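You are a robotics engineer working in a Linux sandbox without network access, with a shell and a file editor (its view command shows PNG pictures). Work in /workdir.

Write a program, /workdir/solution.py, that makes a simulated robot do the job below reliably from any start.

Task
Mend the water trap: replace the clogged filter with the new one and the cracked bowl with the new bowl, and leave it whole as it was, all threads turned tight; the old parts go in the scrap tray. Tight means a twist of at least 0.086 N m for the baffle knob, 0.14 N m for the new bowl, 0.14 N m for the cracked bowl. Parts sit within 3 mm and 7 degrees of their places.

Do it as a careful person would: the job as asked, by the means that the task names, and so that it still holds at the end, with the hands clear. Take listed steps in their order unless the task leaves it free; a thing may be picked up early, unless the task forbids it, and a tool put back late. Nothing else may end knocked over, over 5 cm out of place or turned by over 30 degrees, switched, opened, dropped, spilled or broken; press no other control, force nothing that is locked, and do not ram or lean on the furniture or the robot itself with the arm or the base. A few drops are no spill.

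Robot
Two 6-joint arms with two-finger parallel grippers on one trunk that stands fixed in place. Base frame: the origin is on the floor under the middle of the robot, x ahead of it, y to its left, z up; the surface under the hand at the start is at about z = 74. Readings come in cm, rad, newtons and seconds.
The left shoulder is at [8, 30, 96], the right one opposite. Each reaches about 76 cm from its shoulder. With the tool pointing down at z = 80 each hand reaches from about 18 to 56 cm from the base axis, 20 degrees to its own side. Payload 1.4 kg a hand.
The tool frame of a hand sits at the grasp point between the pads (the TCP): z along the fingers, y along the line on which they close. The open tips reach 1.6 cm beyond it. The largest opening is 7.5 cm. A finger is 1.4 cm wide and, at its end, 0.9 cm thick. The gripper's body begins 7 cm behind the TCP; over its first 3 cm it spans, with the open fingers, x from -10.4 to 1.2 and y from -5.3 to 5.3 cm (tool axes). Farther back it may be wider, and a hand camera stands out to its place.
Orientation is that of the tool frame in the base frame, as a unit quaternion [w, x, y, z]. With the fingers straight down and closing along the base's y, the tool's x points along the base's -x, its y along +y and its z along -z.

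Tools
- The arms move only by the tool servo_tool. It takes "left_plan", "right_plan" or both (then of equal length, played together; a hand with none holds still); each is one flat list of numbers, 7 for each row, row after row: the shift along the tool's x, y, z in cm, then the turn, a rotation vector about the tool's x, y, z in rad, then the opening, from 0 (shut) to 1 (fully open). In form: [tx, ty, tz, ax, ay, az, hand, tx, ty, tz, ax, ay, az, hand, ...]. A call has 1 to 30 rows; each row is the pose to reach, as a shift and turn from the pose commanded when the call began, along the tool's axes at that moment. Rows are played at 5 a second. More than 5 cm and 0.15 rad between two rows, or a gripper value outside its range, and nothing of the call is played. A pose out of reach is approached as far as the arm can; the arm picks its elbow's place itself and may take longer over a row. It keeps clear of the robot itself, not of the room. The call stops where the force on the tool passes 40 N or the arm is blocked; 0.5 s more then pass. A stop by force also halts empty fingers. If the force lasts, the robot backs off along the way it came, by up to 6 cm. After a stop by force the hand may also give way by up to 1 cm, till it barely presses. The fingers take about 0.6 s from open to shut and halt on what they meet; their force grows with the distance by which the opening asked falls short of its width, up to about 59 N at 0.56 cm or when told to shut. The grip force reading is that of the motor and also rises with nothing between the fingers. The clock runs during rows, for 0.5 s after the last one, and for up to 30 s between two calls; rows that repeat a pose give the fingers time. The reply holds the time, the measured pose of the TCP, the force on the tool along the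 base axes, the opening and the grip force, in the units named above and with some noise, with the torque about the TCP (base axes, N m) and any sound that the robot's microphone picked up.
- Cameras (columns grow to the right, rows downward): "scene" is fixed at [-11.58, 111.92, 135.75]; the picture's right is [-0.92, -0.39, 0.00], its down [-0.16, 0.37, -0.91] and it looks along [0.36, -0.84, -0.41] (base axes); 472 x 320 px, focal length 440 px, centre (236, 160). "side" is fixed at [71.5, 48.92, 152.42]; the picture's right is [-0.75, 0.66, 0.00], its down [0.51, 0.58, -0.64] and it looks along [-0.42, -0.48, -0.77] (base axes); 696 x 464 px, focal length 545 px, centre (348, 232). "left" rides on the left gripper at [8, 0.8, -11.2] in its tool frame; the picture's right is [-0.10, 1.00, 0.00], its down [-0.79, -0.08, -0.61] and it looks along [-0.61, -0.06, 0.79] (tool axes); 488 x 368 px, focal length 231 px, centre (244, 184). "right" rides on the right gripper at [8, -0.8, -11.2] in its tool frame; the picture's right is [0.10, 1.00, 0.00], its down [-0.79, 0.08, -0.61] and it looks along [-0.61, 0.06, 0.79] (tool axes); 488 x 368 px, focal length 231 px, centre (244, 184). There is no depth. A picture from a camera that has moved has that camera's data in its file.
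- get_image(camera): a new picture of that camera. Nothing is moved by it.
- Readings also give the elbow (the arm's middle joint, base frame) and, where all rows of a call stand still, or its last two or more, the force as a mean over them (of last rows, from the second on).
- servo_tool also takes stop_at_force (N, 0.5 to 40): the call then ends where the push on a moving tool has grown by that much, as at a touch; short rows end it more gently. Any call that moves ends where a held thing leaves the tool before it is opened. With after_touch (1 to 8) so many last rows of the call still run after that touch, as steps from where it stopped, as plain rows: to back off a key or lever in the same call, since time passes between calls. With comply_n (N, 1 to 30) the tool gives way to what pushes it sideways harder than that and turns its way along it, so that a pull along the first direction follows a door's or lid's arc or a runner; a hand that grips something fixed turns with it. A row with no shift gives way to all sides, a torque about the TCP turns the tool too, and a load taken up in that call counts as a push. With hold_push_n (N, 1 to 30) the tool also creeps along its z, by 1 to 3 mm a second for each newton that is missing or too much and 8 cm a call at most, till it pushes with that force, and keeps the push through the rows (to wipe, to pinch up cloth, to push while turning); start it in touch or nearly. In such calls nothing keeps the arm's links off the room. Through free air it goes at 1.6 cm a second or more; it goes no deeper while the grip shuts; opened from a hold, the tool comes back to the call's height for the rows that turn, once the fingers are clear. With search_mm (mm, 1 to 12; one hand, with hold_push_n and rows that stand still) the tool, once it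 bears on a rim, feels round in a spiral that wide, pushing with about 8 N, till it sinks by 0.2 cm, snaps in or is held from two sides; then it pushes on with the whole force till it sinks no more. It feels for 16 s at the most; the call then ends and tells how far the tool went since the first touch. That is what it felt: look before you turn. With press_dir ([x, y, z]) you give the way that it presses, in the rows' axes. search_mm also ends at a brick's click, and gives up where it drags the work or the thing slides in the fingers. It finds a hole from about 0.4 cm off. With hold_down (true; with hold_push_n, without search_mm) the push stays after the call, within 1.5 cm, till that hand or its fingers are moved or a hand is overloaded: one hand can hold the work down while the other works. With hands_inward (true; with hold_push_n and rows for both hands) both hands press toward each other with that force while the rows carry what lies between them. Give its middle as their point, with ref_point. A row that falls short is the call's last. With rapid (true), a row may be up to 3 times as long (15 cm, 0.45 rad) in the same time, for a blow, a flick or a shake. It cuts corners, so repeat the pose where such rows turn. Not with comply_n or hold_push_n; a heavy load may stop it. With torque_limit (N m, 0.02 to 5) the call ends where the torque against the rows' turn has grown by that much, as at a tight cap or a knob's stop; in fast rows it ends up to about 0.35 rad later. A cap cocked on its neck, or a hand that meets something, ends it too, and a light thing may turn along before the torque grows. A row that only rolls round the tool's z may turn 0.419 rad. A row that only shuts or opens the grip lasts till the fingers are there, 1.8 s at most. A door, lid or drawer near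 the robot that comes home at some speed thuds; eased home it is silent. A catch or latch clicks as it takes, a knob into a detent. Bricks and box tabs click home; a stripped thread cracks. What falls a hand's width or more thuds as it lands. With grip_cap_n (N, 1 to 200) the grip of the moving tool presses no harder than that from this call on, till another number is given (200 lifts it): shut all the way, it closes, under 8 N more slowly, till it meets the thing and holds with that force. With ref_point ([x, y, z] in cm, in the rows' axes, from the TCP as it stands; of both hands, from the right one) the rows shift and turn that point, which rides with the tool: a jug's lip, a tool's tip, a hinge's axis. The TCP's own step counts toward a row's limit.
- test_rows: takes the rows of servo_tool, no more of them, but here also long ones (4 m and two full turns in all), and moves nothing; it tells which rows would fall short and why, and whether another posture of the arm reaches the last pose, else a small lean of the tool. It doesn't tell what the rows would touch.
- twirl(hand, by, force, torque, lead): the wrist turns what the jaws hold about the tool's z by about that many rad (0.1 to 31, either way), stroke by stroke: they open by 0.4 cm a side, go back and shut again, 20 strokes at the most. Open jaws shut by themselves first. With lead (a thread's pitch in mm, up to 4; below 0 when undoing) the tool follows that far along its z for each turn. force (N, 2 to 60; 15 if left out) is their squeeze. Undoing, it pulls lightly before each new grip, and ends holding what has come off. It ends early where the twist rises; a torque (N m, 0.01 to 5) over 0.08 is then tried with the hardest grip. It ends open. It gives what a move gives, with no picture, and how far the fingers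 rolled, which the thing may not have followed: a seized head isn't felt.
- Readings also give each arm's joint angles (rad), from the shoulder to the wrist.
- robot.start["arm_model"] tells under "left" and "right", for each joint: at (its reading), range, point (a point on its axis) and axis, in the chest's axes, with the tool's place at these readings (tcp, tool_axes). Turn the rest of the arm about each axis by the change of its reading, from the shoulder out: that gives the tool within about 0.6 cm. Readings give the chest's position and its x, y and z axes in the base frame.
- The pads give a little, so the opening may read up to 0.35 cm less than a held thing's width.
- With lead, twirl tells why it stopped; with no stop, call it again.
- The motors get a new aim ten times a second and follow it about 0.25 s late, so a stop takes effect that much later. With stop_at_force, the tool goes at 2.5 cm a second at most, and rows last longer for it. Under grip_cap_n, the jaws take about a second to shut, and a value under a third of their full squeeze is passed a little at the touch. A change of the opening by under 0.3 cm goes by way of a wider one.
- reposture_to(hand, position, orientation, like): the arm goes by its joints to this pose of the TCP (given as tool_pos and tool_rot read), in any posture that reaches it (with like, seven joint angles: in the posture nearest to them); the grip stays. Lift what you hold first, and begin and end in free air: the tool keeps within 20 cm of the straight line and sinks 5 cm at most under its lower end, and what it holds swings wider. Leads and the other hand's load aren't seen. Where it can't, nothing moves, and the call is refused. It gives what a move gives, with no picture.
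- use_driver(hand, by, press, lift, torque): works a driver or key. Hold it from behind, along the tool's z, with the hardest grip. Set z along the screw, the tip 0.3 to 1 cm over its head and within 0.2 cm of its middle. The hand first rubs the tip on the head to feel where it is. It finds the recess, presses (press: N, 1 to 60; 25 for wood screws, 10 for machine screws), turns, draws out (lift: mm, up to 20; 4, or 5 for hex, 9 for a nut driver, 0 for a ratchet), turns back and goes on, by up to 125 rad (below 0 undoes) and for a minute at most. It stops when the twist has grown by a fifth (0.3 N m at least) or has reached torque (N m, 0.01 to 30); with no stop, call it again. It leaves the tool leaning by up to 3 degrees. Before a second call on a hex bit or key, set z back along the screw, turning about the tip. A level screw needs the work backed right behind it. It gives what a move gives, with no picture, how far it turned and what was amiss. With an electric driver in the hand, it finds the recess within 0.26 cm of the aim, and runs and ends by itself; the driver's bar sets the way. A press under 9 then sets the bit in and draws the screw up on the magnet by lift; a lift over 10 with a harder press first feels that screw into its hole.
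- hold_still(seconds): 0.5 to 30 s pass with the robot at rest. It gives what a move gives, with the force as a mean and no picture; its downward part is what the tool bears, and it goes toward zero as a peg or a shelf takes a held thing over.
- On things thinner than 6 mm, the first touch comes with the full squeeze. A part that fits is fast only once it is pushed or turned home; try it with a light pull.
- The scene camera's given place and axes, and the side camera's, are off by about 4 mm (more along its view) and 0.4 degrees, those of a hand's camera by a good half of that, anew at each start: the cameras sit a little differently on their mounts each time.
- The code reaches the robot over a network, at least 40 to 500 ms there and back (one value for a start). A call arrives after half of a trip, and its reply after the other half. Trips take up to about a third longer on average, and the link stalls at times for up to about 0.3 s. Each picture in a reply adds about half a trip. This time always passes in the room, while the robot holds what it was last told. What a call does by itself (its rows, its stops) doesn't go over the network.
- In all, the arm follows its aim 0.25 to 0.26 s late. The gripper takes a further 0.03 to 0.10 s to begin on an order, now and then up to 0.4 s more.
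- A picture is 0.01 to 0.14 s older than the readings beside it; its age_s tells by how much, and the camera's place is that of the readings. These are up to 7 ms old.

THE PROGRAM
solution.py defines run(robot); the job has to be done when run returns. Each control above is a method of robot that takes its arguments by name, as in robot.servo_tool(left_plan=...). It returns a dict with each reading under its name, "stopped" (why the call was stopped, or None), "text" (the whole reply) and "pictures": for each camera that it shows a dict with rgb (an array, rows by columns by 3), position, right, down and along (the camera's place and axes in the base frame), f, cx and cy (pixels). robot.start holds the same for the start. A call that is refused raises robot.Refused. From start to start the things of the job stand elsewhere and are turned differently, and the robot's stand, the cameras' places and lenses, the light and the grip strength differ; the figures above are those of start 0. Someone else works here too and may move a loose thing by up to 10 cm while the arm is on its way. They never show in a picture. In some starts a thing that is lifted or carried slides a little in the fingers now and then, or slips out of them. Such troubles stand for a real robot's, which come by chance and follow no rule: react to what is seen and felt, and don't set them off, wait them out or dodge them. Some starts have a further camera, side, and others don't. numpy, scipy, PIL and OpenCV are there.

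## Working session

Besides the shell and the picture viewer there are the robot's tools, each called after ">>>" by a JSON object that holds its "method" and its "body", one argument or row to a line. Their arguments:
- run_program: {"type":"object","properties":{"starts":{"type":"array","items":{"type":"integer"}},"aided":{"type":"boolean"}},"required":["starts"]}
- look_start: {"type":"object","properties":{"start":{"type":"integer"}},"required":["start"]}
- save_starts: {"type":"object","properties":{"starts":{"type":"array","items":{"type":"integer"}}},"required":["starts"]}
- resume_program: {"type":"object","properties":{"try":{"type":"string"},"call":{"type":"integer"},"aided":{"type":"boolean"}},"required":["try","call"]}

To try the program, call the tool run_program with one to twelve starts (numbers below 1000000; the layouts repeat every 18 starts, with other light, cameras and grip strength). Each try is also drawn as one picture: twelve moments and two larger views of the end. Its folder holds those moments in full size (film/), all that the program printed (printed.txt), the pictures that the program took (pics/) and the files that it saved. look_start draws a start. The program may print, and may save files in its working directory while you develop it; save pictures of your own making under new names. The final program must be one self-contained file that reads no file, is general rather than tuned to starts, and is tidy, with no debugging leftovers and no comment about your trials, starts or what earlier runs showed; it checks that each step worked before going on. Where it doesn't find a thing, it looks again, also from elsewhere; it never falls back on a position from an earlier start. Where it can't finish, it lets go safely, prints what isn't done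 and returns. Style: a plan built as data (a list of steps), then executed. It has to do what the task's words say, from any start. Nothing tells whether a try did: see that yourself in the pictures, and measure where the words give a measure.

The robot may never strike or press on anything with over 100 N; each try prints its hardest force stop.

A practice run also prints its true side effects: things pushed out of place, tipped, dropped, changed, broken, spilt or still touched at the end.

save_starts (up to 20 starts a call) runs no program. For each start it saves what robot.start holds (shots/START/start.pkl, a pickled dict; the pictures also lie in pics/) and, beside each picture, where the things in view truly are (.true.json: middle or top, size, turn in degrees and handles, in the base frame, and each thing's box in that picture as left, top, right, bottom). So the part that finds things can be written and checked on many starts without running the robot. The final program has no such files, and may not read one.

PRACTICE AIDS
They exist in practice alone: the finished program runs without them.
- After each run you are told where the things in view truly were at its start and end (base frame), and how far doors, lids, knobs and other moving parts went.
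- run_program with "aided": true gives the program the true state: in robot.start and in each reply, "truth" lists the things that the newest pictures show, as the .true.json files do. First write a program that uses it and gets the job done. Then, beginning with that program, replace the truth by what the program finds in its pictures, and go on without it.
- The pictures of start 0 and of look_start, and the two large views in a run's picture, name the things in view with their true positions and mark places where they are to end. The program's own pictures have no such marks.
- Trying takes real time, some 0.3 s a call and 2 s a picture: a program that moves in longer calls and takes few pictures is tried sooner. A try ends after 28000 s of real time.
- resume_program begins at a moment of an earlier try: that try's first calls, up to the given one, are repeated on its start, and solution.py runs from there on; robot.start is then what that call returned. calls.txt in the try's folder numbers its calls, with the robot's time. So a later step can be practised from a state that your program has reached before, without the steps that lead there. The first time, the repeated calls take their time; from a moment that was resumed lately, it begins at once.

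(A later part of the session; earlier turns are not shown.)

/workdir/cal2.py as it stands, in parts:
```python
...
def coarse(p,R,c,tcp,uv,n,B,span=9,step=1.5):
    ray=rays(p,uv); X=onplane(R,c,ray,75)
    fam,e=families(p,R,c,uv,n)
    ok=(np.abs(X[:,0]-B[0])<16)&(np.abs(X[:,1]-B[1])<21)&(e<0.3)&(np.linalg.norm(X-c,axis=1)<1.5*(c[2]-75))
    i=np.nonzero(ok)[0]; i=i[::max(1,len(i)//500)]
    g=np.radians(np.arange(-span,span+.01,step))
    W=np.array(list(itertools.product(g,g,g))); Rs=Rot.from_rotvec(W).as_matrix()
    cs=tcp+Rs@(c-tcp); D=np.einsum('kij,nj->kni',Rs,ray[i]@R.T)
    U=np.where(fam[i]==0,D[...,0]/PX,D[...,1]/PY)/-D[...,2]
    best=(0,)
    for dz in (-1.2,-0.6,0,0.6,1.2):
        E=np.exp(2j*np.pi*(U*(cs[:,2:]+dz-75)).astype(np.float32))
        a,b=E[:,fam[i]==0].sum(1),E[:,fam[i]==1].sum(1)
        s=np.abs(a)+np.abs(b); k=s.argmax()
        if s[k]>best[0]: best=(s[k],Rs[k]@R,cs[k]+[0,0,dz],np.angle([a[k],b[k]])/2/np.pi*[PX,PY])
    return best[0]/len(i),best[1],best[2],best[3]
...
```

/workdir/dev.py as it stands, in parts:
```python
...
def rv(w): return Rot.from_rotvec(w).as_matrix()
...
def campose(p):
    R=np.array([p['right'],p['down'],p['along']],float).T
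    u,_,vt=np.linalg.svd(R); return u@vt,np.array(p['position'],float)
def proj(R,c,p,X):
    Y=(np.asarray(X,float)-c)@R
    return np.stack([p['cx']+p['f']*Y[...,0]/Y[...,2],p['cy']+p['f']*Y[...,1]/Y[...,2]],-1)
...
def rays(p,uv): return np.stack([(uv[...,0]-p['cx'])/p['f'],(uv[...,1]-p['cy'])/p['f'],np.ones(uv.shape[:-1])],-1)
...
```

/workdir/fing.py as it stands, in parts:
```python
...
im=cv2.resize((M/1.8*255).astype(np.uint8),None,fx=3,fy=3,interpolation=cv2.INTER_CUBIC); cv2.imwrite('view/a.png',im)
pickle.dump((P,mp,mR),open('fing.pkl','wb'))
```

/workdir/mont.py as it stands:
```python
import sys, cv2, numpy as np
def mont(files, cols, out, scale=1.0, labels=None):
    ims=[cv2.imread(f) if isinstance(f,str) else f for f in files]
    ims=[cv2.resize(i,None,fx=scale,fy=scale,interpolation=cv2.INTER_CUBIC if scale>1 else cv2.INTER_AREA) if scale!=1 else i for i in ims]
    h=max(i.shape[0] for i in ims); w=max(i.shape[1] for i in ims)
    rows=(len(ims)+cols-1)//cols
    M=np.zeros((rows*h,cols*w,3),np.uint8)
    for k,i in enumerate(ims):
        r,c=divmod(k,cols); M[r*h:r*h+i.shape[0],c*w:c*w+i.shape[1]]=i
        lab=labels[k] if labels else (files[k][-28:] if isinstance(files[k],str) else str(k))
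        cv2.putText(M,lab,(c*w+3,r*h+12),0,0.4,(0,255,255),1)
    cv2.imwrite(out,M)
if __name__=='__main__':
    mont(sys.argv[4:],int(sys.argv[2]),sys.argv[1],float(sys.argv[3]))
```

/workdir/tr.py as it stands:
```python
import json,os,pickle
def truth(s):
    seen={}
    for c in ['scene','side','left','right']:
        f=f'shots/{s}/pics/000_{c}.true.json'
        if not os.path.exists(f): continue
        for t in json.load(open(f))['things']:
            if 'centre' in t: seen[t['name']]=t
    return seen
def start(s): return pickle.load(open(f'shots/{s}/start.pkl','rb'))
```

View /workdir/view/a.png

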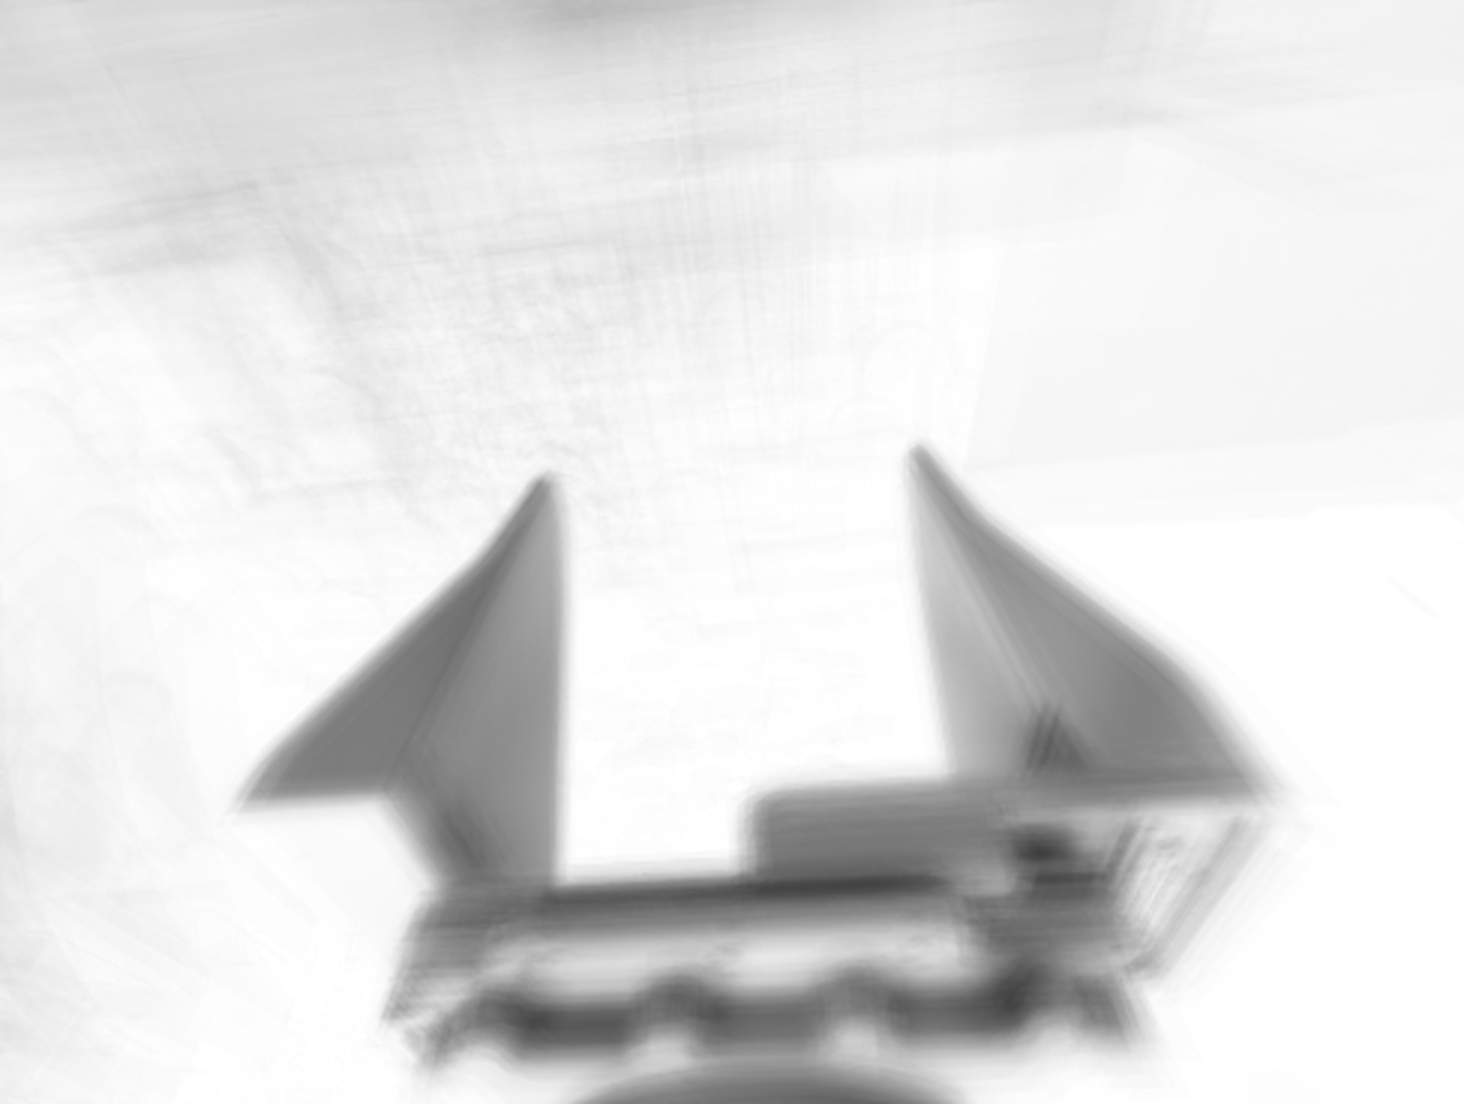

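```bash
cd /workdir; cat > fing2.py <<'E'
from dev import *
P,mp,mR=pickle.load(open('fing.pkl','rb')); p=P[0][3]
lines=[([(556,484),(562,505),(566,540),(567,600),(565,680),(562,760)],1,-3.75,1),([(537,480),(518,507),(498,537),(470,571),(420,617),(350,682)],0,.5,-1),
       ([(908,458),(908,480),(911,520),(919,580),(930,660),(941,740)],1,3.75,-1),([(930,450),(950,477),(973,506),(1005,535),(1060,577),(1130,630)],0,.5,1)]
def back(uv,ax,val):
    d=rays(p,uv)@mR.T; return mp+d*((val-mp[ax])/d[:,ax])[:,None]
UV=[np.array(l[0])/3 for l in lines]
def sample(UV):
    X=[];T=[];S=[];I=[]
    for k,(uv,l) in enumerate(zip(UV,lines)):
        Q=back(uv,l[1],l[2])
        for i in range(len(Q)-1):
            for t in (.125,.375,.625,.875): X.append(Q[i]*(1-t)+Q[i+1]*t); T.append(Q[i+1]-Q[i]); S.append(l[3]); I.append((k,i,t))
    return np.array(X),np.array(T),np.array(S),I
def edge(g,uv,n,rng):
    s=np.arange(-rng-1,rng+1.01,.25); Q=(uv[:,None]+s[None,:,None]*n[:,None]-.5).astype(np.float32)
    v=ndi.map_coordinates(g,[Q[...,1],Q[...,0]],order=1,mode='nearest'); d=ndi.gaussian_filter1d(v,3,axis=1,order=1)[:,4:-4]*4
    k=np.clip(d.argmax(1),1,d.shape[1]-2); i=np.arange(len(k)); a,b,c=d[i,k-1],d[i,k],d[i,k+1]
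    return -rng+.25*(k+np.clip((a-c)/2/np.minimum(a-2*b+c,-1e-6),-1,1)),b
for it in range(5):
    X,T,S,I=sample(UV); RES=[];OFF=[]
    for g,*_ in P:
        gl=np.log(g+10)
        def geo(x):
            R=rv(x[3:])@mR; uv=proj(R,mp+x[:3],p,X); t=proj(R,mp+x[:3],p,X+T*.01)-uv; t/=np.linalg.norm(t,axis=1)[:,None]
            return uv,np.stack([t[:,1],-t[:,0]],1)*S[:,None]
        x=np.zeros(6)
        for rng,fs in ((10,2),(5,1),(2,.3),(2,.3)):
            uv,n=geo(x); o,w=edge(gl if rng>2 else g,uv,n,rng); tg=uv+n*o[:,None]
            f=lambda x:np.r_[((geo(x)[0]-tg)*n).sum(1),x[:3]/.6,x[3:]/.012]
            r=opt.least_squares(f,x,loss='cauchy',f_scale=fs,x_scale=[1]*3+[.05]*3); x=r.x
        RES.append(-r.fun[:-6]); OFF.append(np.r_[x,np.mean(np.abs(r.fun[:-6])<.4)])
    RES=np.array(RES);OFF=np.array(OFF); m=OFF.mean(0)[:6]
    uv,n=geo(m); uv0,_=geo(m*0); tg=np.median(RES,0)+((uv-uv0)*n).sum(1)
    for k in range(4):
        A=np.zeros((20,6)); rows=[j for j,i in enumerate(I) if i[0]==k]
        for a,j in enumerate(rows): A[a,I[j][1]]=1-I[j][2]; A[a,I[j][1]+1]=I[j][2]
        d=np.linalg.lstsq(A,tg[rows],rcond=None)[0]; nn=A.T@n[rows]; nn/=np.linalg.norm(nn,axis=1)[:,None]
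        UV[k]=UV[k]+nn*d[:,None]
    print(m,OFF.std(0),np.median(np.abs(RES)),np.sort(OFF[:,6])[:8])
for k in range(4): print(back(UV[k],lines[k][1],lines[k][2]).round(3).tolist())
print(OFF[[28,29,18,19]])
E
python3 fing2.py
```

```text
[-0.052  0.016 -0.17  -0.001  0.008  0.001] [0.199 0.136 0.22  0.002 0.004 0.002 0.049] 0.16276432380066597 [0.725 0.725 0.75  0.75  0.762 0.762 0.762 0.775]
[ 0.001  0.004  0.006  0.    -0.     0.   ] [0.202 0.141 0.217 0.002 0.003 0.002 0.05 ] 0.10719118734709901 [0.787 0.825 0.825 0.825 0.838 0.85  0.85  0.863]
[-0.    -0.002  0.001 -0.    -0.    -0.   ] [0.202 0.141 0.217 0.002 0.003 0.002 0.05 ] 0.1046897092509701 [0.787 0.812 0.825 0.825 0.838 0.838 0.863 0.863]
[-0.001 -0.002  0.001 -0.     0.    -0.   ] [0.202 0.141 0.217 0.002 0.003 0.002 0.051] 0.10419103530090557 [0.787 0.812 0.812 0.825 0.838 0.838 0.863 0.863]
[-0.001 -0.002  0.001 -0.     0.    -0.   ] [0.202 0.141 0.217 0.002 0.003 0.002 0.051] 0.10423343436919294 [0.787 0.812 0.812 0.825 0.838 0.838 0.863 0.863]
[[0.436, -3.75, 1.344], [-0.151, -3.75, 1.424], [-0.808, -3.75, 1.008], [-1.655, -3.75, -0.035], [-2.615, -3.75, -1.465], [-3.501, -3.75, -2.801]]
[[0.5, -4.136, 1.439], [0.5, -4.319, 0.449], [0.5, -4.477, -0.544], [0.5, -4.748, -1.518], [0.5, -5.258, -2.679], [0.5, -5.837, -4.086]]
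[[0.254, 3.75, 1.502], [-0.346, 3.75, 1.586], [-1.032, 3.75, 1.044], [-1.872, 3.75, 0.015], [-2.723, 3.75, -1.489], [-3.518, 3.75, -2.849]]
[[0.5, 4.08, 1.263], [0.5, 4.271, 0.232], [0.5, 4.434, -0.797], [0.5, 4.74, -1.706], [0.5, 5.245, -2.868], [0.5, 5.764, -4.115]]
[[ 0.091 -0.098 -0.016 -0.002 -0.005 -0.001  0.963]
 [-0.108 -0.196 -0.013 -0.002 -0.005  0.     0.875]
 [-0.092  0.     0.013 -0.002  0.001 -0.     0.975]
 [-0.523  0.013  0.293  0.    -0.001  0.001  0.887]]
```

```bash
mkdir -p /workdir/src; cd /workdir; cat > src/10_base.py <<'E'
"""Mends the water trap: new filter and new bowl on, old ones into the scrap tray.

Lengths are in cm. The world frame lies at the middle of the repair board's top face, square with its
grid. The grid gives the true pose of each hand camera, which corrects the arms' readings as they go.
"""
import itertools
from dataclasses import dataclass

import cv2
import numpy as np
from scipy import ndimage as ndi
from scipy.optimize import least_squares
from scipy.spatial.transform import Rotation

EX, EY, EZ = np.eye(3)
DOWN = np.diag([-1.0, 1.0, -1.0])


class Trouble(Exception):
    """A step did not work."""


# ---------------------------------------------------------------- geometry

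def skew(a):
    return np.array([[0.0, -a[2], a[1]], [a[2], 0.0, -a[0]], [-a[1], a[0], 0.0]])


def turn(w):
    """Rotation matrix of a rotation vector."""
    return cv2.Rodrigues(np.asarray(w, float))[0]


def turn_of(R):
    """Rotation vector of a rotation matrix."""
    return Rotation.from_matrix(R).as_rotvec()


def squared_up(M):
    u, _, vt = np.linalg.svd(np.asarray(M, float))
    return u @ vt


def unit(v):
    v = np.asarray(v, float)
    return v / np.maximum(np.linalg.norm(v, axis=-1, keepdims=True), 1e-12)


def norm(v):
    return float(np.linalg.norm(v))


def heading(angle):
    return np.array([np.cos(angle), np.sin(angle), 0.0])


def wrap(angle):
    return (angle + np.pi) % (2 * np.pi) - np.pi


def at_height(p, z):
    return np.array([p[0], p[1], z], float)


def angle_between(a, b):
    return float(np.arccos(np.clip(unit(a) @ unit(b), -1.0, 1.0)))


def swing(a, b):
    """The shortest rotation that takes direction a to direction b."""
    return turn(unit(np.cross(a, b)) * angle_between(a, b))


@dataclass
class Pose:
    p: np.ndarray
    R: np.ndarray

    def __matmul__(self, other):
        return Pose(self.p + self.R @ other.p, self.R @ other.R)

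    def inverse(self):
        return Pose(-self.R.T @ self.p, self.R.T)

    def place(self, points):
        return self.p + np.asarray(points, float) @ self.R.T

    def local(self, points):
        return (np.asarray(points, float) - self.p) @ self.R

    def moved(self, shift):
        return Pose(self.p + shift, self.R)

    def nudged(self, d):
        """Shifted by d[:3] and turned about its own origin by d[3:], in the outer frame's axes."""
        return Pose(self.p + d[:3], turn(d[3:]) @ self.R)

    def gap_to(self, other):
        return np.r_[other.p - self.p, turn_of(other.R @ self.R.T)]


def hand_pose(p, yaw, lean=(0.0, 0.0, 0.0)):
    """Fingers down at p with the camera looking towards yaw, then leaned by a rotation vector."""
    return Pose(np.asarray(p, float), turn(lean) @ turn(EZ * yaw) @ DOWN)

E
cat > src/20_view.py <<'E'

# ---------------------------------------------------------------- pictures

# Outline of the open fingers in the left hand's tool frame, each line from the tip back, with the
# side on which the background lies. The right hand is the mirror image.
FINGER_LINES = [
    (1, [[0.44, -3.75, 1.34], [-0.15, -3.75, 1.42], [-0.81, -3.75, 1.01], [-1.66, -3.75, -0.04],
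         [-2.62, -3.75, -1.47], [-3.50, -3.75, -2.80]]),
    (-1, [[0.5, -4.136, 1.44], [0.5, -4.319, 0.45], [0.5, -4.477, -0.54], [0.5, -4.748, -1.52],
          [0.5, -5.258, -2.68], [0.5, -5.837, -4.09]]),
    (-1, [[0.25, 3.75, 1.50], [-0.35, 3.75, 1.59], [-1.03, 3.75, 1.04], [-1.87, 3.75, 0.02],
          [-2.72, 3.75, -1.49], [-3.52, 3.75, -2.85]]),
    (1, [[0.5, 4.080, 1.26], [0.5, 4.271, 0.23], [0.5, 4.434, -0.80], [0.5, 4.740, -1.71],
         [0.5, 5.245, -2.87], [0.5, 5.764, -4.12]]),
]
FINGER_HULL = np.array([[0.55, 0.0, 1.55], [-0.7, 0.0, 1.6], [0.55, 0.45, 1.5], [0.55, 1.05, -1.7],
                        [0.55, 2.7, -5.6], [0.55, 2.9, -7.2], [-5.5, 0.0, -6.0], [0.55, 0.0, -7.2]])
BODY_HULL = np.array([[x, y, z] for x in (-10.4, 1.3) for y in (-5.3, 5.3) for z in (-6.6, -9.5)])
CAMERA_MOUNT = Pose(np.array([7.959, 0.777, -11.273]), turn([-0.4960, -0.5470, 1.6010]))
FULL_OPENING = 7.5


class View:
    """One picture, with the camera's pose in the world and what the own gripper hides."""

    def __init__(self, picture):
        self.rgb = np.asarray(picture["rgb"])[..., :3].astype(np.float32)
        self.grey = self.rgb.mean(2)
        self.f = picture["f"]
        self.centre = np.array([picture["cx"], picture["cy"]], float)
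        axes = np.array([picture["right"], picture["down"], picture["along"]], float).T
        self.told = Pose(np.array(picture["position"], float), squared_up(axes))
        self.pose = self.told
        self.hidden = np.zeros(self.grey.shape, np.uint8)
        self.tool = None

    def pixels(self, points, pose=None):
        y = (pose or self.pose).local(points)
        return self.centre + self.f * y[..., :2] / np.maximum(y[..., 2:], 0.5)

    def rays(self, uv):
        uv = np.asarray(uv, float)
        return np.concatenate([(uv - self.centre) / self.f, np.ones(uv.shape[:-1] + (1,))], -1)

    def on_level(self, uv, z, pose=None):
        pose = pose or self.pose
        d = self.rays(uv) @ pose.R.T
        return pose.p + d * ((z - pose.p[2]) / np.minimum(d[..., 2:], -1e-3))

    def sample(self, image, uv):
        at = [uv[..., 1] - 0.5, uv[..., 0] - 0.5]
        if image.ndim == 2:
            return ndi.map_coordinates(image, at, order=1, mode="nearest")
        return np.stack([ndi.map_coordinates(image[..., k], at, order=1, mode="nearest")
                         for k in range(image.shape[2])], -1)

    def shows(self, uv):
        rows, cols = self.grey.shape
        u, v = np.floor(uv[..., 0]).astype(int), np.floor(uv[..., 1]).astype(int)
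        inside = (u >= 2) & (u < cols - 2) & (v >= 2) & (v < rows - 2)
        return inside & (self.hidden[np.clip(v, 0, rows - 1), np.clip(u, 0, cols - 1)] == 0)

    def hide(self, points, pose=None):
        uv = np.clip(self.pixels(points, pose), -3000, 3000)
        cv2.fillConvexPoly(self.hidden, cv2.convexHull(np.round(uv - 0.5).astype(np.int32)), 1)

    def hide_gripper(self, mount, opening):
        for side in (1, -1):
            self.hide((FINGER_HULL + EY * opening / 2) * [1, side, 1], mount)
        self.hide(BODY_HULL, mount)
        self.hidden = cv2.dilate(self.hidden, np.ones((3, 3), np.uint8))

    def edges(self, image, uv, normals, reach, rising):
        """Offset along each normal to the strongest edge, and its strength.

        rising is +1 where the image grows along the normal, -1 where it falls and 0 for either.
        """
        steps = np.arange(-reach - 1, reach + 1.01, 0.25)
        profile = self.sample(image, uv[:, None] + steps[None, :, None] * normals[:, None])
        slope = 4 * ndi.gaussian_filter1d(profile, 3, axis=1, order=1)[:, 4:-4]
        if slope.ndim == 3:
            slope = np.linalg.norm(slope, axis=2)
        else:
            sign = np.broadcast_to(rising, len(uv))[:, None]
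            slope = np.where(sign == 0, np.abs(slope), slope * sign)
        k = np.clip(slope.argmax(1), 1, slope.shape[1] - 2)
        i = np.arange(len(k))
        a, b, c = slope[i, k - 1], slope[i, k], slope[i, k + 1]
        return -reach + 0.25 * (k + np.clip((a - c) / 2 / np.minimum(a - 2 * b + c, -1e-6), -1, 1)), b


def nominal_mount(side):
    flip = np.diag([1.0, side, 1.0])
    return Pose(flip @ CAMERA_MOUNT.p, flip @ CAMERA_MOUNT.R @ np.diag([side, 1.0, 1.0]))


def fit_mount(view, side):
    """The camera's true pose on the hand, from the outline of the open fingers, and the share that fits."""
    points, tangents, outward = [], [], []
    for sign, line in FINGER_LINES:
        line = np.array(line) * [1, side, 1]
        for a, b in zip(line, line[1:]):
            for t in (0.125, 0.375, 0.625, 0.875):
                points.append(a + t * (b - a))
                tangents.append(b - a)
                outward.append(sign * side)
    points, tangents, outward = np.array(points), np.array(tangents), np.array(outward)[:, None]
    mount, x = nominal_mount(side), np.zeros(6)
    for reach, scale in ((12, 2.0), (6, 1.0), (2, 0.3), (2, 0.3)):
        uv = view.pixels(points, mount.nudged(x))
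        along = unit(view.pixels(points + 0.01 * tangents, mount.nudged(x)) - uv)
        normals = along[:, ::-1] * [1, -1] * outward
        image = np.log(view.grey + 10) if reach > 2 else view.grey
        found = uv + normals * view.edges(image, uv, normals, reach, 1)[0][:, None]

        def misfit(d):
            off = ((view.pixels(points, mount.nudged(d)) - found) * normals).sum(1)
            return np.r_[off, d[:3] / 0.6, d[3:] / 0.012]

        fit = least_squares(misfit, x, loss="cauchy", f_scale=scale, x_scale=[1] * 3 + [0.05] * 3)
        x = fit.x
    return mount.nudged(x), float(np.mean(np.abs(fit.fun[:-6]) < 0.4))


# ---------------------------------------------------------------- the board's grid

BOARD_HALF = np.array([15.0, 20.0])
TABLE_Z = -1.0
GRID_PITCH = np.array([1.979, 1.985])
GRID_PHASE = np.array([0.99, 0.0])
GRID_LINES = (np.r_[GRID_PITCH[0] * (np.arange(14) - 6.5), 14.08],
              np.r_[-19.03, GRID_PITCH[1] * np.arange(-9, 10), 19.03])


class Grid:
    """The thin bright lines in a view, and the camera pose that lays them on the board's grid."""

    def __init__(self, view):
        self.view = view
        g = np.log(view.grey + 12)
        gx, gy, gxx, gyy, gxy = (ndi.gaussian_filter(g, 1.0, order=o)
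                                 for o in ((0, 1), (1, 0), (0, 2), (2, 0), (1, 1)))
        split = np.hypot((gxx - gyy) / 2, gxy) + 1e-6
        ridge = split - (gxx + gyy) / 2
        weight = np.clip(ridge, 0, 0.05) ** 2
        a = ndi.gaussian_filter((gyy - gxx) / 2 / split * weight, 2.0)
        b = ndi.gaussian_filter(-gxy / split * weight, 2.0)
        straight = np.hypot(a, b) > 0.7 * ndi.gaussian_filter(weight, 2.0)
        angle = 0.5 * np.arctan2(b, a)
        nx, ny = np.cos(angle), np.sin(angle)
        t = -(gx * nx + gy * ny) / np.minimum(gxx * nx * nx + 2 * gxy * nx * ny + gyy * ny * ny, -1e-6)
        keep = (ridge > 0.010) & straight & (np.abs(t * nx) <= 0.5) & (np.abs(t * ny) <= 0.5)
        rows, cols = np.nonzero(keep)
        normals = np.stack([nx[keep], ny[keep]], -1).astype(float)
        uv = np.stack([cols, rows], -1) + 0.5 + t[keep][:, None] * normals
        smooth = ndi.gaussian_filter(g, 0.7)
        even = np.abs(view.sample(smooth, uv + 2.8 * normals) - view.sample(smooth, uv - 2.8 * normals)) < 0.15
        colour = view.sample(view.rgb, uv)
        keep = even & view.shows(uv) & (colour[:, 0] - colour[:, 1] < 0.25 * (colour.mean(1) + 10))
        self.uv, self.normals = uv[keep], normals[keep]
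        self.rays = view.rays(self.uv)

    def families(self, pose):
        """For each point the axis across its line, and how far the line's direction is off."""
        off = [np.abs((unit(v[:2] - self.rays[:, :2] * v[2]) * self.normals).sum(1)) for v in pose.R[:2]]
        return (off[0] < off[1]).astype(int), np.minimum(*off)

    def lock(self, pose, pivot, span, step, rises):
        """Turns the camera about pivot till the lines repeat at the grid's pitch, and shifts it into phase."""
        family, off = self.families(pose)
        far = np.linalg.norm(self.view.on_level(self.uv, 0.0, pose) - pose.p, axis=1)
        chosen = np.nonzero((off < 0.3) & (far < 1.6 * pose.p[2]))[0]
        chosen = chosen[::max(1, len(chosen) // 400)]
        family = family[chosen]
        if min((family == 0).sum(), (family == 1).sum()) < 25:
            return pose, 0.0
        steps = np.radians(np.arange(-span, span + 0.01, step))
        turns = Rotation.from_rotvec(list(itertools.product(steps, repeat=3))).as_matrix()
        eyes = pivot + turns @ (pose.p - pivot)
        d = np.einsum("kij,nj->kni", turns, self.rays[chosen] @ pose.R.T)
        slope = np.where(family == 0, d[..., 0] / GRID_PITCH[0], d[..., 1] / GRID_PITCH[1]) / -d[..., 2]
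        best = (-1.0,)
        for rise in rises:
            angle = (2 * np.pi * slope * (eyes[:, 2:] + rise)).astype(np.float32)
            wave = np.cos(angle) + 1j * np.sin(angle)
            sums = np.stack([wave[:, family == axis].sum(1) for axis in (0, 1)], 1)
            k = np.abs(sums).sum(1).argmax()
            if np.abs(sums[k]).sum() > best[0]:
                best = (np.abs(sums[k]).sum(), eyes[k] + EZ * rise, turns[k], np.angle(sums[k]) / (2 * np.pi))
        power, eye, turned, phase = best
        shift = ((GRID_PHASE - eye[:2]) / GRID_PITCH - phase + 0.5) % 1 - 0.5
        return Pose(eye + np.r_[shift * GRID_PITCH, 0.0], turned @ pose.R), power / len(chosen)

    def refine(self, pose, endless=False):
        """Least-squares pose, its covariance, and the number of points that fit in the weaker family."""
        for scale in (1.0, 0.5, 0.3):
            ground = self.view.on_level(self.uv, 0.0, pose)
            family, off = self.families(pose)
            keep = off < 0.25
            foot = ground.copy()
            for axis, lines in enumerate(GRID_LINES):
                if endless:
                    lines = GRID_PHASE[axis] + GRID_PITCH[axis] * np.arange(-40, 41)
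                nearest = lines[np.abs(ground[:, axis, None] - lines).argmin(1)]
                foot[:, axis] = np.where(family == axis, nearest, ground[:, axis])
                keep &= (ground[:, axis] > lines[0] - 0.4) & (ground[:, axis] < lines[-1] + 0.4)
            if keep.sum() < 60:
                return pose, None, 0
            foot, rays, family = foot[keep], self.rays[keep], family[keep]
            along = np.where(family[:, None] == 0, EY, EX)

            def misfit(d):
                camera = pose.nudged(d)
                plane = np.cross(foot - camera.p, along) @ camera.R
                return (plane * rays).sum(1) / np.hypot(plane[:, 0], plane[:, 1]) * self.view.f

            fit = least_squares(misfit, np.zeros(6), loss="cauchy", f_scale=scale,
                                x_scale=[1] * 3 + [0.03] * 3, max_nfev=12)
            pose = pose.nudged(fit.x)
        good = np.abs(fit.fun) < 0.5
        covariance = np.linalg.inv(fit.jac.T @ fit.jac + 1e-6 * np.eye(6)) * 0.8 ** 2
        return pose, covariance, int(min((good & (family == 0)).sum(), (good & (family == 1)).sum()))

    def anchor(self, pose, reach):
        """Shifts the camera by whole squares till the board's rim parts dark from bright.

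        Returns the pose and by how much it beats every other shift.
        """
        inner, outer = [], []
        for axis, sign in itertools.product((0, 1), (1, -1)):
            for s in np.arange(-BOARD_HALF[1 - axis] + 2, BOARD_HALF[1 - axis] - 1.9, 1.0):
                for ring, off, z in ((inner, -1.45, 0.0), (outer, 0.9, -0.5)):
                    point = [s, s, z]
                    point[axis] = sign * (BOARD_HALF[axis] + off)
                    ring.append(point)
        counts = np.arange(-reach, reach + 1)
        shifts = np.array([np.r_[k * GRID_PITCH, 0.0] for k in itertools.product(counts, counts)])
        level = np.log(ndi.gaussian_filter(self.view.grey, 1.0) + 10)
        a, b = (self.view.pixels(np.array(ring)[None] - shifts[:, None], pose) for ring in (inner, outer))
        contrast = np.clip(self.view.sample(level, b) - self.view.sample(level, a), -0.1, 0.6)
        score = (contrast * (self.view.shows(a) & self.view.shows(b))).sum(1)
        order = np.argsort(-score)
        return pose.moved(shifts[order[0]]), float(score[order[0]] - score[order[1]])

E
cat > t_anchor.py <<'E'
import time,sys
exec(open('src/10_base.py').read()); exec(open('src/20_view.py').read())
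from tr import *
np.set_printoptions(precision=2,suppress=True,linewidth=170)
for s in range(36):
  for h,side in (('left',1),('right',-1)):
    d=start(s); B=np.array(truth(s)['repair board']['centre']); t=time.time()
    v=View(d['pictures'][h]); m,q=fit_mount(v,side); v.hide_gripper(m,7.5)
    tool=v.told@nominal_mount(side).inverse(); tool=tool.moved(-np.array([35,0,75.]))
    G=Grid(v); pose,pw=G.lock(tool@m,tool.p,9,1.5,(-1.2,-.6,0,.6,1.2))
    pose,cov,n=G.refine(pose,True)
    pose,mg=G.anchor(pose,12)
    pose,cov,n=G.refine(pose)
    e=(tool.moved(np.array([35,0,75.])-B)).gap_to(pose@m.inverse())
    print(s,h,'fing %.2f pw %.2f n %d margin %.1f'%(q,pw,n,mg),e[:3],np.degrees(e[3:]),np.sqrt(np.diag(cov))[:3] if cov is not None else None,'%.1fs'%(time.time()-t))
E
python3 t_anchor.py
```

```text
0 left fing 0.97 pw 0.79 n 205 margin 4.3 [-0.06 -0.06  0.07] [-1.87  0.88 -0.48] [0.1  0.08 0.07] 0.7s
0 right fing 0.97 pw 0.68 n 203 margin 20.1 [ 0.01 -0.3  -0.35] [-1.75 -0.67  2.35] [0.08 0.06 0.06] 0.5s
1 left fing 0.99 pw 0.74 n 492 margin 4.8 [0.02 0.36 0.04] [ 1.15  0.99 -1.97] [0.07 0.06 0.03] 0.5s
1 right fing 0.95 pw 0.65 n 366 margin 21.8 [-0.88  1.08 -0.24] [ 3.45 -2.73 -3.08] [0.08 0.07 0.07] 0.5s
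2 left fing 0.95 pw 0.77 n 479 margin 7.8 [-0.12  0.04  0.03] [ 0.39 -0.79  0.28] [0.07 0.06 0.04] 0.5s
2 right fing 0.94 pw 0.82 n 399 margin 13.8 [-0.03 -0.07 -0.07] [ 0.14 -2.26 -0.99] [0.09 0.05 0.06] 0.5s
3 left fing 0.90 pw 0.54 n 184 margin 7.8 [-0.12  0.42  0.05] [ 0.94  0.71 -0.46] [0.13 0.18 0.14] 0.6s
3 right fing 0.84 pw 0.56 n 212 margin 11.8 [-0.05 -0.42 -0.02] [-1.91 -0.82 -2.26] [0.12 0.16 0.13] 0.5s
4 left fing 0.84 pw 0.58 n 346 margin 4.1 [-0.02  0.7   0.04] [1.28 2.81 1.87] [0.08 0.07 0.06] 0.5s
4 right fing 0.85 pw 0.59 n 323 margin 3.7 [-0.35  0.02 -0.12] [ 0.59 -0.24 -1.51] [0.08 0.1  0.09] 0.6s
5 left fing 0.93 pw 0.56 n 301 margin 5.2 [-0.24  0.23  0.2 ] [-1.95  3.33  4.38] [0.12 0.12 0.09] 0.5s
5 right fing 0.88 pw 0.40 n 51 margin 2.8 [-1.06  1.09 -0.24] [-6.59 -0.05 -1.64] [0.37 0.38 0.37] 0.5s
6 left fing 0.91 pw 0.58 n 170 margin 6.1 [-0.14 -0.39  0.09] [ 0.35 -2.66  0.9 ] [0.19 0.2  0.17] 0.6s
6 right fing 0.80 pw 0.57 n 88 margin 1.2 [-2.15  0.24 -0.21] [-0.27 -2.42  1.1 ] [0.18 0.12 0.18] 0.6s
7 left fing 0.94 pw 0.34 n 40 margin 0.3 [4.85 4.65 1.06] [-2.88  4.21 -1.61] [0.55 0.61 0.73] 0.7s
7 right fing 0.94 pw 0.73 n 401 margin 15.6 [-0.17 -0.06 -0.02] [-1.27 -1.56 -1.81] [0.06 0.06 0.07] 0.5s
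8 left fing 0.91 pw 0.68 n 349 margin 0.0 [-0.1   0.11  0.12] [-2.61  1.18 -1.38] [0.08 0.06 0.05] 0.5s
8 right fing 0.97 pw 0.65 n 220 margin 15.9 [-0.08 -0.14 -0.17] [-0.72 -1.36 -1.9 ] [0.1  0.06 0.08] 0.4s
9 left fing 0.99 pw 0.66 n 246 margin 2.9 [ 0.33  0.82 -0.03] [ 3.51 -0.4  -0.69] [0.14 0.11 0.06] 0.4s
9 right fing 0.89 pw 0.78 n 565 margin 11.0 [-0.29  0.29 -0.02] [ 2.67 -1.33  0.93] [0.1  0.07 0.06] 0.5s
10 left fing 0.95 pw 0.30 n 21 margin 0.4 [ 36.33 -35.49   2.3 ] [-0.13 -1.25  2.26] [5.51 0.42 0.72] 0.6s
10 right fing 0.79 pw 0.50 n 178 margin 12.6 [-0.11  0.11 -0.01] [ 2.01 -0.89  1.45] [0.11 0.1  0.12] 0.5s
11 left fing 0.99 pw 0.72 n 732 margin 7.8 [0.01 0.31 0.18] [-0.58  2.98  2.6 ] [0.08 0.06 0.05] 0.4s
11 right fing 0.96 pw 0.71 n 538 margin 20.0 [-0.36  0.32 -0.1 ] [ 1.55  0.1  -0.01] [0.08 0.07 0.06] 0.5s
12 left fing 0.97 pw 0.84 n 574 margin 11.2 [-0.1   0.11 -0.06] [ 0.59 -0.37  5.74] [0.06 0.05 0.04] 0.4s
12 right fing 0.97 pw 0.65 n 147 margin 7.2 [ 0.16 -0.88 -0.09] [-2.82  2.14  1.2 ] [0.14 0.1  0.09] 0.7s
13 left fing 0.95 pw 0.73 n 513 margin 8.1 [-0.02  0.22  0.14] [ 1.3  -0.25  0.5 ] [0.07 0.06 0.05] 0.5s
13 right fing 0.97 pw 0.54 n 98 margin 3.2 [ 0.81 -0.45 -2.02] [ 1.95 -0.65 -1.15] [0.19 0.14 0.17] 1.0s
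14 left fing 0.96 pw 0.84 n 443 margin 9.3 [-0.04  0.15  0.09] [-1.38  1.11 -1.21] [0.06 0.04 0.04] 0.5s
14 right fing 0.89 pw 0.80 n 678 margin 17.4 [-0.88  1.39  0.12] [ 4.38 -1.87 -4.86] [0.06 0.06 0.05] 0.5s
15 left fing 0.91 pw 0.78 n 285 margin 16.1 [ 0.12  0.76 -0.16] [ 1.63  1.11 -5.1 ] [0.09 0.07 0.05] 0.5s
15 right fing 0.99 pw 0.81 n 775 margin 9.1 [ 0.02 -0.18 -0.04] [-0.96 -0.13 -3.5 ] [0.05 0.04 0.04] 0.5s
16 left fing 0.99 pw 0.64 n 383 margin 6.3 [-0.01 -0.16  0.28] [ 0.85 -2.25  1.61] [0.12 0.13 0.08] 0.6s
16 right fing 0.95 pw 0.80 n 504 margin 14.6 [ 0.24 -0.79 -0.16] [-2.37  1.43  1.34] [0.06 0.05 0.06] 0.6s
17 left fing 0.94 pw 0.47 n 133 margin 0.6 [-0.42 -0.49  0.03] [-1.07 -2.07 -0.78] [0.35 0.27 0.25] 0.8s
17 right fing 0.90 pw 0.62 n 225 margin 13.2 [ 0.07 -0.46 -0.11] [-0.6   1.23  0.55] [0.11 0.11 0.09] 0.5s
18 left fing 0.99 pw 0.73 n 233 margin 7.4 [0.01 0.01 0.06] [-1.74  0.7  -0.27] [0.1  0.08 0.07] 0.7s
18 right fing 1.00 pw 0.64 n 124 margin 2.4 [ 0.63 -3.86 -2.44] [ 3.42 -0.02  3.06] [0.14 0.14 0.26] 0.5s
19 left fing 0.91 pw 0.74 n 392 margin 3.0 [0.05 0.35 0.03] [ 0.93  1.02 -2.16] [0.07 0.06 0.03] 0.6s
19 right fing 0.90 pw 0.81 n 661 margin 20.2 [-0.96  0.99 -0.23] [ 3.26 -2.53 -3.53] [0.05 0.05 0.06] 0.5s
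20 left fing 0.94 pw 0.76 n 403 margin 7.3 [-0.13  0.   -0.02] [ 0.47 -0.47  0.51] [0.07 0.07 0.05] 0.6s
20 right fing 1.00 pw 0.87 n 406 margin 13.3 [ 0.   -0.04 -0.1 ] [ 0.03 -2.31 -1.01] [0.06 0.04 0.06] 0.6s
21 left fing 1.00 pw 0.43 n 153 margin 4.7 [-0.01 -2.01 -0.06] [-1.93  0.26 -0.55] [0.24 0.26 0.29] 0.6s
21 right fing 0.99 pw 0.48 n 229 margin 3.2 [ 0.02 -0.36 -0.08] [-1.84  0.36 -2.47] [0.09 0.08 0.09] 0.9s
22 left fing 0.90 pw 0.50 n 257 margin 4.3 [0.02 0.68 0.08] [1.26 2.84 1.79] [0.16 0.11 0.09] 0.9s
22 right fing 0.86 pw 0.52 n 211 margin 4.6 [-0.22  0.12 -0.12] [ 0.7  -0.31 -1.56] [0.12 0.11 0.09] 0.8s
23 left fing 0.97 pw 0.75 n 423 margin 4.2 [-0.14  0.1   0.21] [-2.33  3.48  4.32] [0.08 0.07 0.06] 0.7s
23 right fing 0.93 pw 0.40 n 82 margin 3.6 [-1.16  3.51 -0.65] [-7.23 -0.77 -2.03] [0.23 0.18 0.26] 0.9s
24 left fing 0.90 pw 0.41 n 25 margin 9.9 [-0.18 -7.69  0.74] [ 8.12 -1.66  5.43] [1.26 1.06 1.29] 1.0s
24 right fing 0.89 pw 0.38 n 17 margin 0.8 [26.    2.65 -1.64] [ 10.02 -26.91   6.03] [2.45 1.06 2.73] 0.8s
25 left fing 1.00 pw 0.34 n 39 margin 0.6 [ 1.4   6.49 -3.06] [-9.93  6.   -2.36] [0.4  0.49 0.82] 0.8s
25 right fing 0.97 pw 0.65 n 290 margin 16.6 [-0.04 -0.12 -0.05] [-1.21 -1.54 -2.16] [0.07 0.07 0.07] 0.8s
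26 left fing 0.91 pw 0.78 n 602 margin 5.9 [-0.06  0.    0.15] [-3.21  0.62 -1.26] [0.05 0.05 0.05] 0.8s
26 right fing 0.97 pw 0.65 n 326 margin 13.5 [ 0.01 -0.09 -0.14] [-0.9  -1.06 -2.05] [0.08 0.06 0.08] 0.6s
27 left fing 0.99 pw 0.69 n 232 margin 0.5 [-1.56  0.89 -0.14] [ 3.69 -0.36 -0.36] [0.09 0.07 0.05] 0.8s
27 right fing 0.97 pw 0.74 n 520 margin 8.0 [-0.06  0.24  0.03] [ 2.57 -1.85  1.13] [0.07 0.04 0.05] 0.6s
28 left fing 0.97 pw 0.36 n 13 margin 0.1 [ 41.36 -33.16  -3.92] [-5.03 13.28  0.14] [1.57 0.26 0.5 ] 0.7s
28 right fing 0.82 pw 0.48 n 90 margin 8.9 [-0.18  0.09 -0.18] [ 2.05 -0.36  1.52] [0.23 0.15 0.13] 0.7s
29 left fing 0.95 pw 0.78 n 773 margin 8.1 [0.02 0.35 0.14] [-0.61  2.96  2.34] [0.05 0.04 0.03] 0.6s
29 right fing 0.89 pw 0.65 n 376 margin 19.2 [-0.46  0.37 -0.05] [ 1.63 -0.2   0.05] [0.09 0.08 0.07] 0.6s
30 left fing 0.95 pw 0.83 n 671 margin 8.8 [-0.12  0.11 -0.03] [ 0.71 -0.48  5.76] [0.05 0.05 0.04] 0.7s
30 right fing 0.97 pw 0.84 n 281 margin 3.4 [ 0.09 -0.57 -0.09] [-2.22  2.9   1.12] [0.09 0.05 0.07] 0.5s
31 left fing 0.96 pw 0.74 n 571 margin 10.2 [0.03 0.17 0.14] [ 1.43 -0.61  0.63] [0.06 0.05 0.04] 0.5s
31 right fing 0.96 pw 0.76 n 450 margin 20.4 [ 0.   -0.01 -0.16] [-0.78 -1.57 -1.83] [0.05 0.04 0.05] 0.5s
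32 left fing 0.97 pw 0.70 n 359 margin 1.6 [-0.05  0.15  0.17] [-0.91  1.19 -1.26] [0.14 0.12 0.08] 0.5s
32 right fing 0.91 pw 0.75 n 571 margin 16.9 [-0.74  1.37  0.06] [ 4.38 -1.84 -4.88] [0.06 0.06 0.06] 0.5s
33 left fing 0.95 pw 0.77 n 575 margin 0.9 [ 0.07  0.73 -0.06] [ 1.63  0.86 -5.16] [0.08 0.07 0.05] 0.5s
33 right fing 0.96 pw 0.72 n 682 margin 13.0 [ 0.01 -0.11  0.03] [-1.16 -0.37 -3.6 ] [0.08 0.06 0.05] 0.5s
34 left fing 1.00 pw 0.73 n 307 margin 0.2 [0.01 1.78 0.13] [ 0.7  -1.98  1.8 ] [0.09 0.09 0.08] 0.5s
34 right fing 0.93 pw 0.58 n 139 margin 4.4 [ 0.25 -1.04 -0.38] [-2.82  1.21  1.39] [0.12 0.08 0.09] 0.4s
35 left fing 0.96 pw 0.61 n 161 margin 13.0 [-0.28 -0.33  0.01] [-0.78 -2.12 -0.64] [0.15 0.12 0.1 ] 0.7s
35 right fing 0.91 pw 0.45 n 75 margin 0.8 [-0.72  2.46  0.96] [-2.73  0.26 -0.23] [0.36 0.25 0.3 ] 0.7s
```

```bash
cd /workdir; python3 - <<'E'
s=open('src/20_view.py').read()
i=s.index('    def anchor(self, pose, reach):')
s=s[:i].rstrip()+'''


def rim_contrast(view, pose, shifts):
    """For each shift of the camera, how well the board's rim parts its dark mat from the bright table."""
    inner, outer = [], []
    for axis, sign in itertools.product((0, 1), (1, -1)):
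        for s in np.arange(-BOARD_HALF[1 - axis] + 2, BOARD_HALF[1 - axis] - 1.9, 1.0):
            for ring, off, z in ((inner, -1.45, 0.0), (outer, 0.9, -0.6)):
                point = [s, s, z]
                point[axis] = sign * (BOARD_HALF[axis] + off)
                ring.append(point)
    level = np.log(ndi.gaussian_filter(view.grey, 1.0) + 10)
    a, b = (view.pixels(np.array(ring)[None] - shifts[:, None], pose) for ring in (inner, outer))
    contrast = np.clip(view.sample(level, b) - view.sample(level, a), -0.1, 0.6)
    return (contrast * (view.shows(a) & view.shows(b))).sum(1)

'''
open('src/20_view.py','w').write(s)
E
cat > t_anchor.py <<'E'
import time,sys
exec(open('src/10_base.py').read()); exec(open('src/20_view.py').read())
from tr import *
np.set_printoptions(precision=2,suppress=True,linewidth=170)
for s in range(36):
    d=start(s); B=np.array(truth(s)['repair board']['centre']); t=time.time()
    P=np.array([(x,y,75.) for x in np.arange(20,66,.7) for y in np.arange(-30,31,.7)]); o=[]
    for h in ('scene','side'):
        v=View(d['pictures'][h]); sc=rim_contrast(v,v.told,-P); k=sc.argmax()
        o+=[h,(P[k]-B)[:2],round(sc[k],1),round(sc[np.linalg.norm(P-P[k],axis=1)>4].max(),1)]
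    print(s,*o,'%.1fs'%(time.time()-t))
E
python3 t_anchor.py
```

```text
0 scene [1.3 2. ] 32.4 26.6 side [-0.1 -0.1] 63.0 35.6 1.0s
1 scene [-0.1  1.4] 32.5 26.9 side [-0.1 -0. ] 52.5 34.4 1.2s
2 scene [1.3 0.2] 30.1 27.3 side [-0.1 -0.5] 54.4 35.9 1.4s
3 scene [-1.7  2.4] 40.1 28.7 side [-0.3  1. ] 54.7 37.6 0.8s
4 scene [7.4 1.4] 26.9 26.2 side [-0.3 -2.1] 56.1 38.2 0.8s
5 scene [-1.   2.7] 40.7 32.2 side [-0.3 -2.9] 41.0 38.0 0.8s
6 scene [0.3 2.2] 47.4 37.3 side [-0.4  0.1] 62.2 31.8 0.9s
7 scene [-0.3  1.7] 45.5 34.3 side [ 0.4 -1.8] 58.8 39.8 0.8s
8 scene [6.8 1.3] 32.1 27.0 side [-0.2 -0.1] 66.7 36.5 0.8s
9 scene [-0.8  2.3] 52.0 45.6 side [-0.1  0.2] 62.8 40.4 0.8s
10 scene [0.3 0.3] 47.0 27.9 side [-0.4 -1.8] 48.5 35.8 0.9s
11 scene [-0.1  2.1] 45.1 34.0 side [-0.1 -0. ] 58.9 33.8 0.9s
12 scene [0.5 2.3] 51.0 42.9 side [-0.2 -0.5] 64.7 36.3 0.8s
13 scene [0.5 2.1] 50.4 42.9 side [-0.2  0.7] 49.2 46.2 0.9s
14 scene [-0.8  2.1] 47.8 37.4 side [ 1.3 -0. ] 52.2 34.7 0.9s
15 scene [-0.1  1.7] 52.0 42.0 side [ 0.6 -1.1] 54.4 42.2 0.9s
16 scene [-0.9  2.1] 41.1 35.4 side [-0.2 -2.8] 44.4 43.0 0.8s
17 scene [0.4 3. ] 47.6 37.0 side [-0.3  0.9] 48.6 43.6 1.0s
18 scene [-0.1  2.7] 30.0 26.2 side [ 0.6 -1.5] 56.1 39.0 1.0s
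19 scene [2.  2.1] 42.0 30.6 side [-0.1  2.1] 33.0 30.3 0.9s
20 scene [-0.1  1.6] 51.4 38.2 side [0.6 2.3] 44.4 37.9 0.8s
21 scene [0.4 3.1] 52.9 42.1 side [ 0.4 -1.1] 57.1 36.5 0.8s
22 scene [-0.3  2.1] 32.8 26.2 side [-1. -0.] 55.5 38.5 0.8s
23 scene [-1.  2.] 41.7 32.5 side [-0.3 -0.1] 61.9 34.4 0.9s
24 scene [0.3 2.2] 44.7 36.9 side [0.3 1.5] 51.6 49.1 0.8s
25 scene [-0.3  0.3] 40.3 33.6 side [-0.3 -1.1] 50.8 37.6 0.8s
26 scene [0.5 1.3] 44.2 35.6 side [-0.2 -0.8] 58.9 35.5 0.9s
27 scene [-0.1  3.7] 32.3 29.6 side [-0.1  0.9] 63.1 33.4 0.9s
28 scene [1.  2.4] 50.3 39.0 side [-0.4  0.3] 63.6 36.1 1.1s
29 scene [-0.8  1.4] 45.4 34.6 side [2.  2.8] 32.6 25.1 1.0s
30 scene [ 0.5 -0.5] 45.7 37.0 side [-0.2  1.6] 51.0 45.9 0.8s
31 scene [-0.2 -0. ] 32.4 29.4 side [ 0.5 -0.7] 61.3 34.8 0.6s
32 scene [-0.1  3.5] 52.6 42.0 side [-0.1 -0.7] 39.9 39.3 0.7s
33 scene [-0.8  3.1] 54.2 41.8 side [-0.1 -0.4] 61.5 35.9 0.8s
34 scene [-0.9  2.8] 38.5 30.1 side [-0.9 -2.8] 50.2 43.6 0.9s
35 scene [0.4 1.6] 49.1 36.4 side [-0.3 -0.5] 60.8 38.1 0.9s
```

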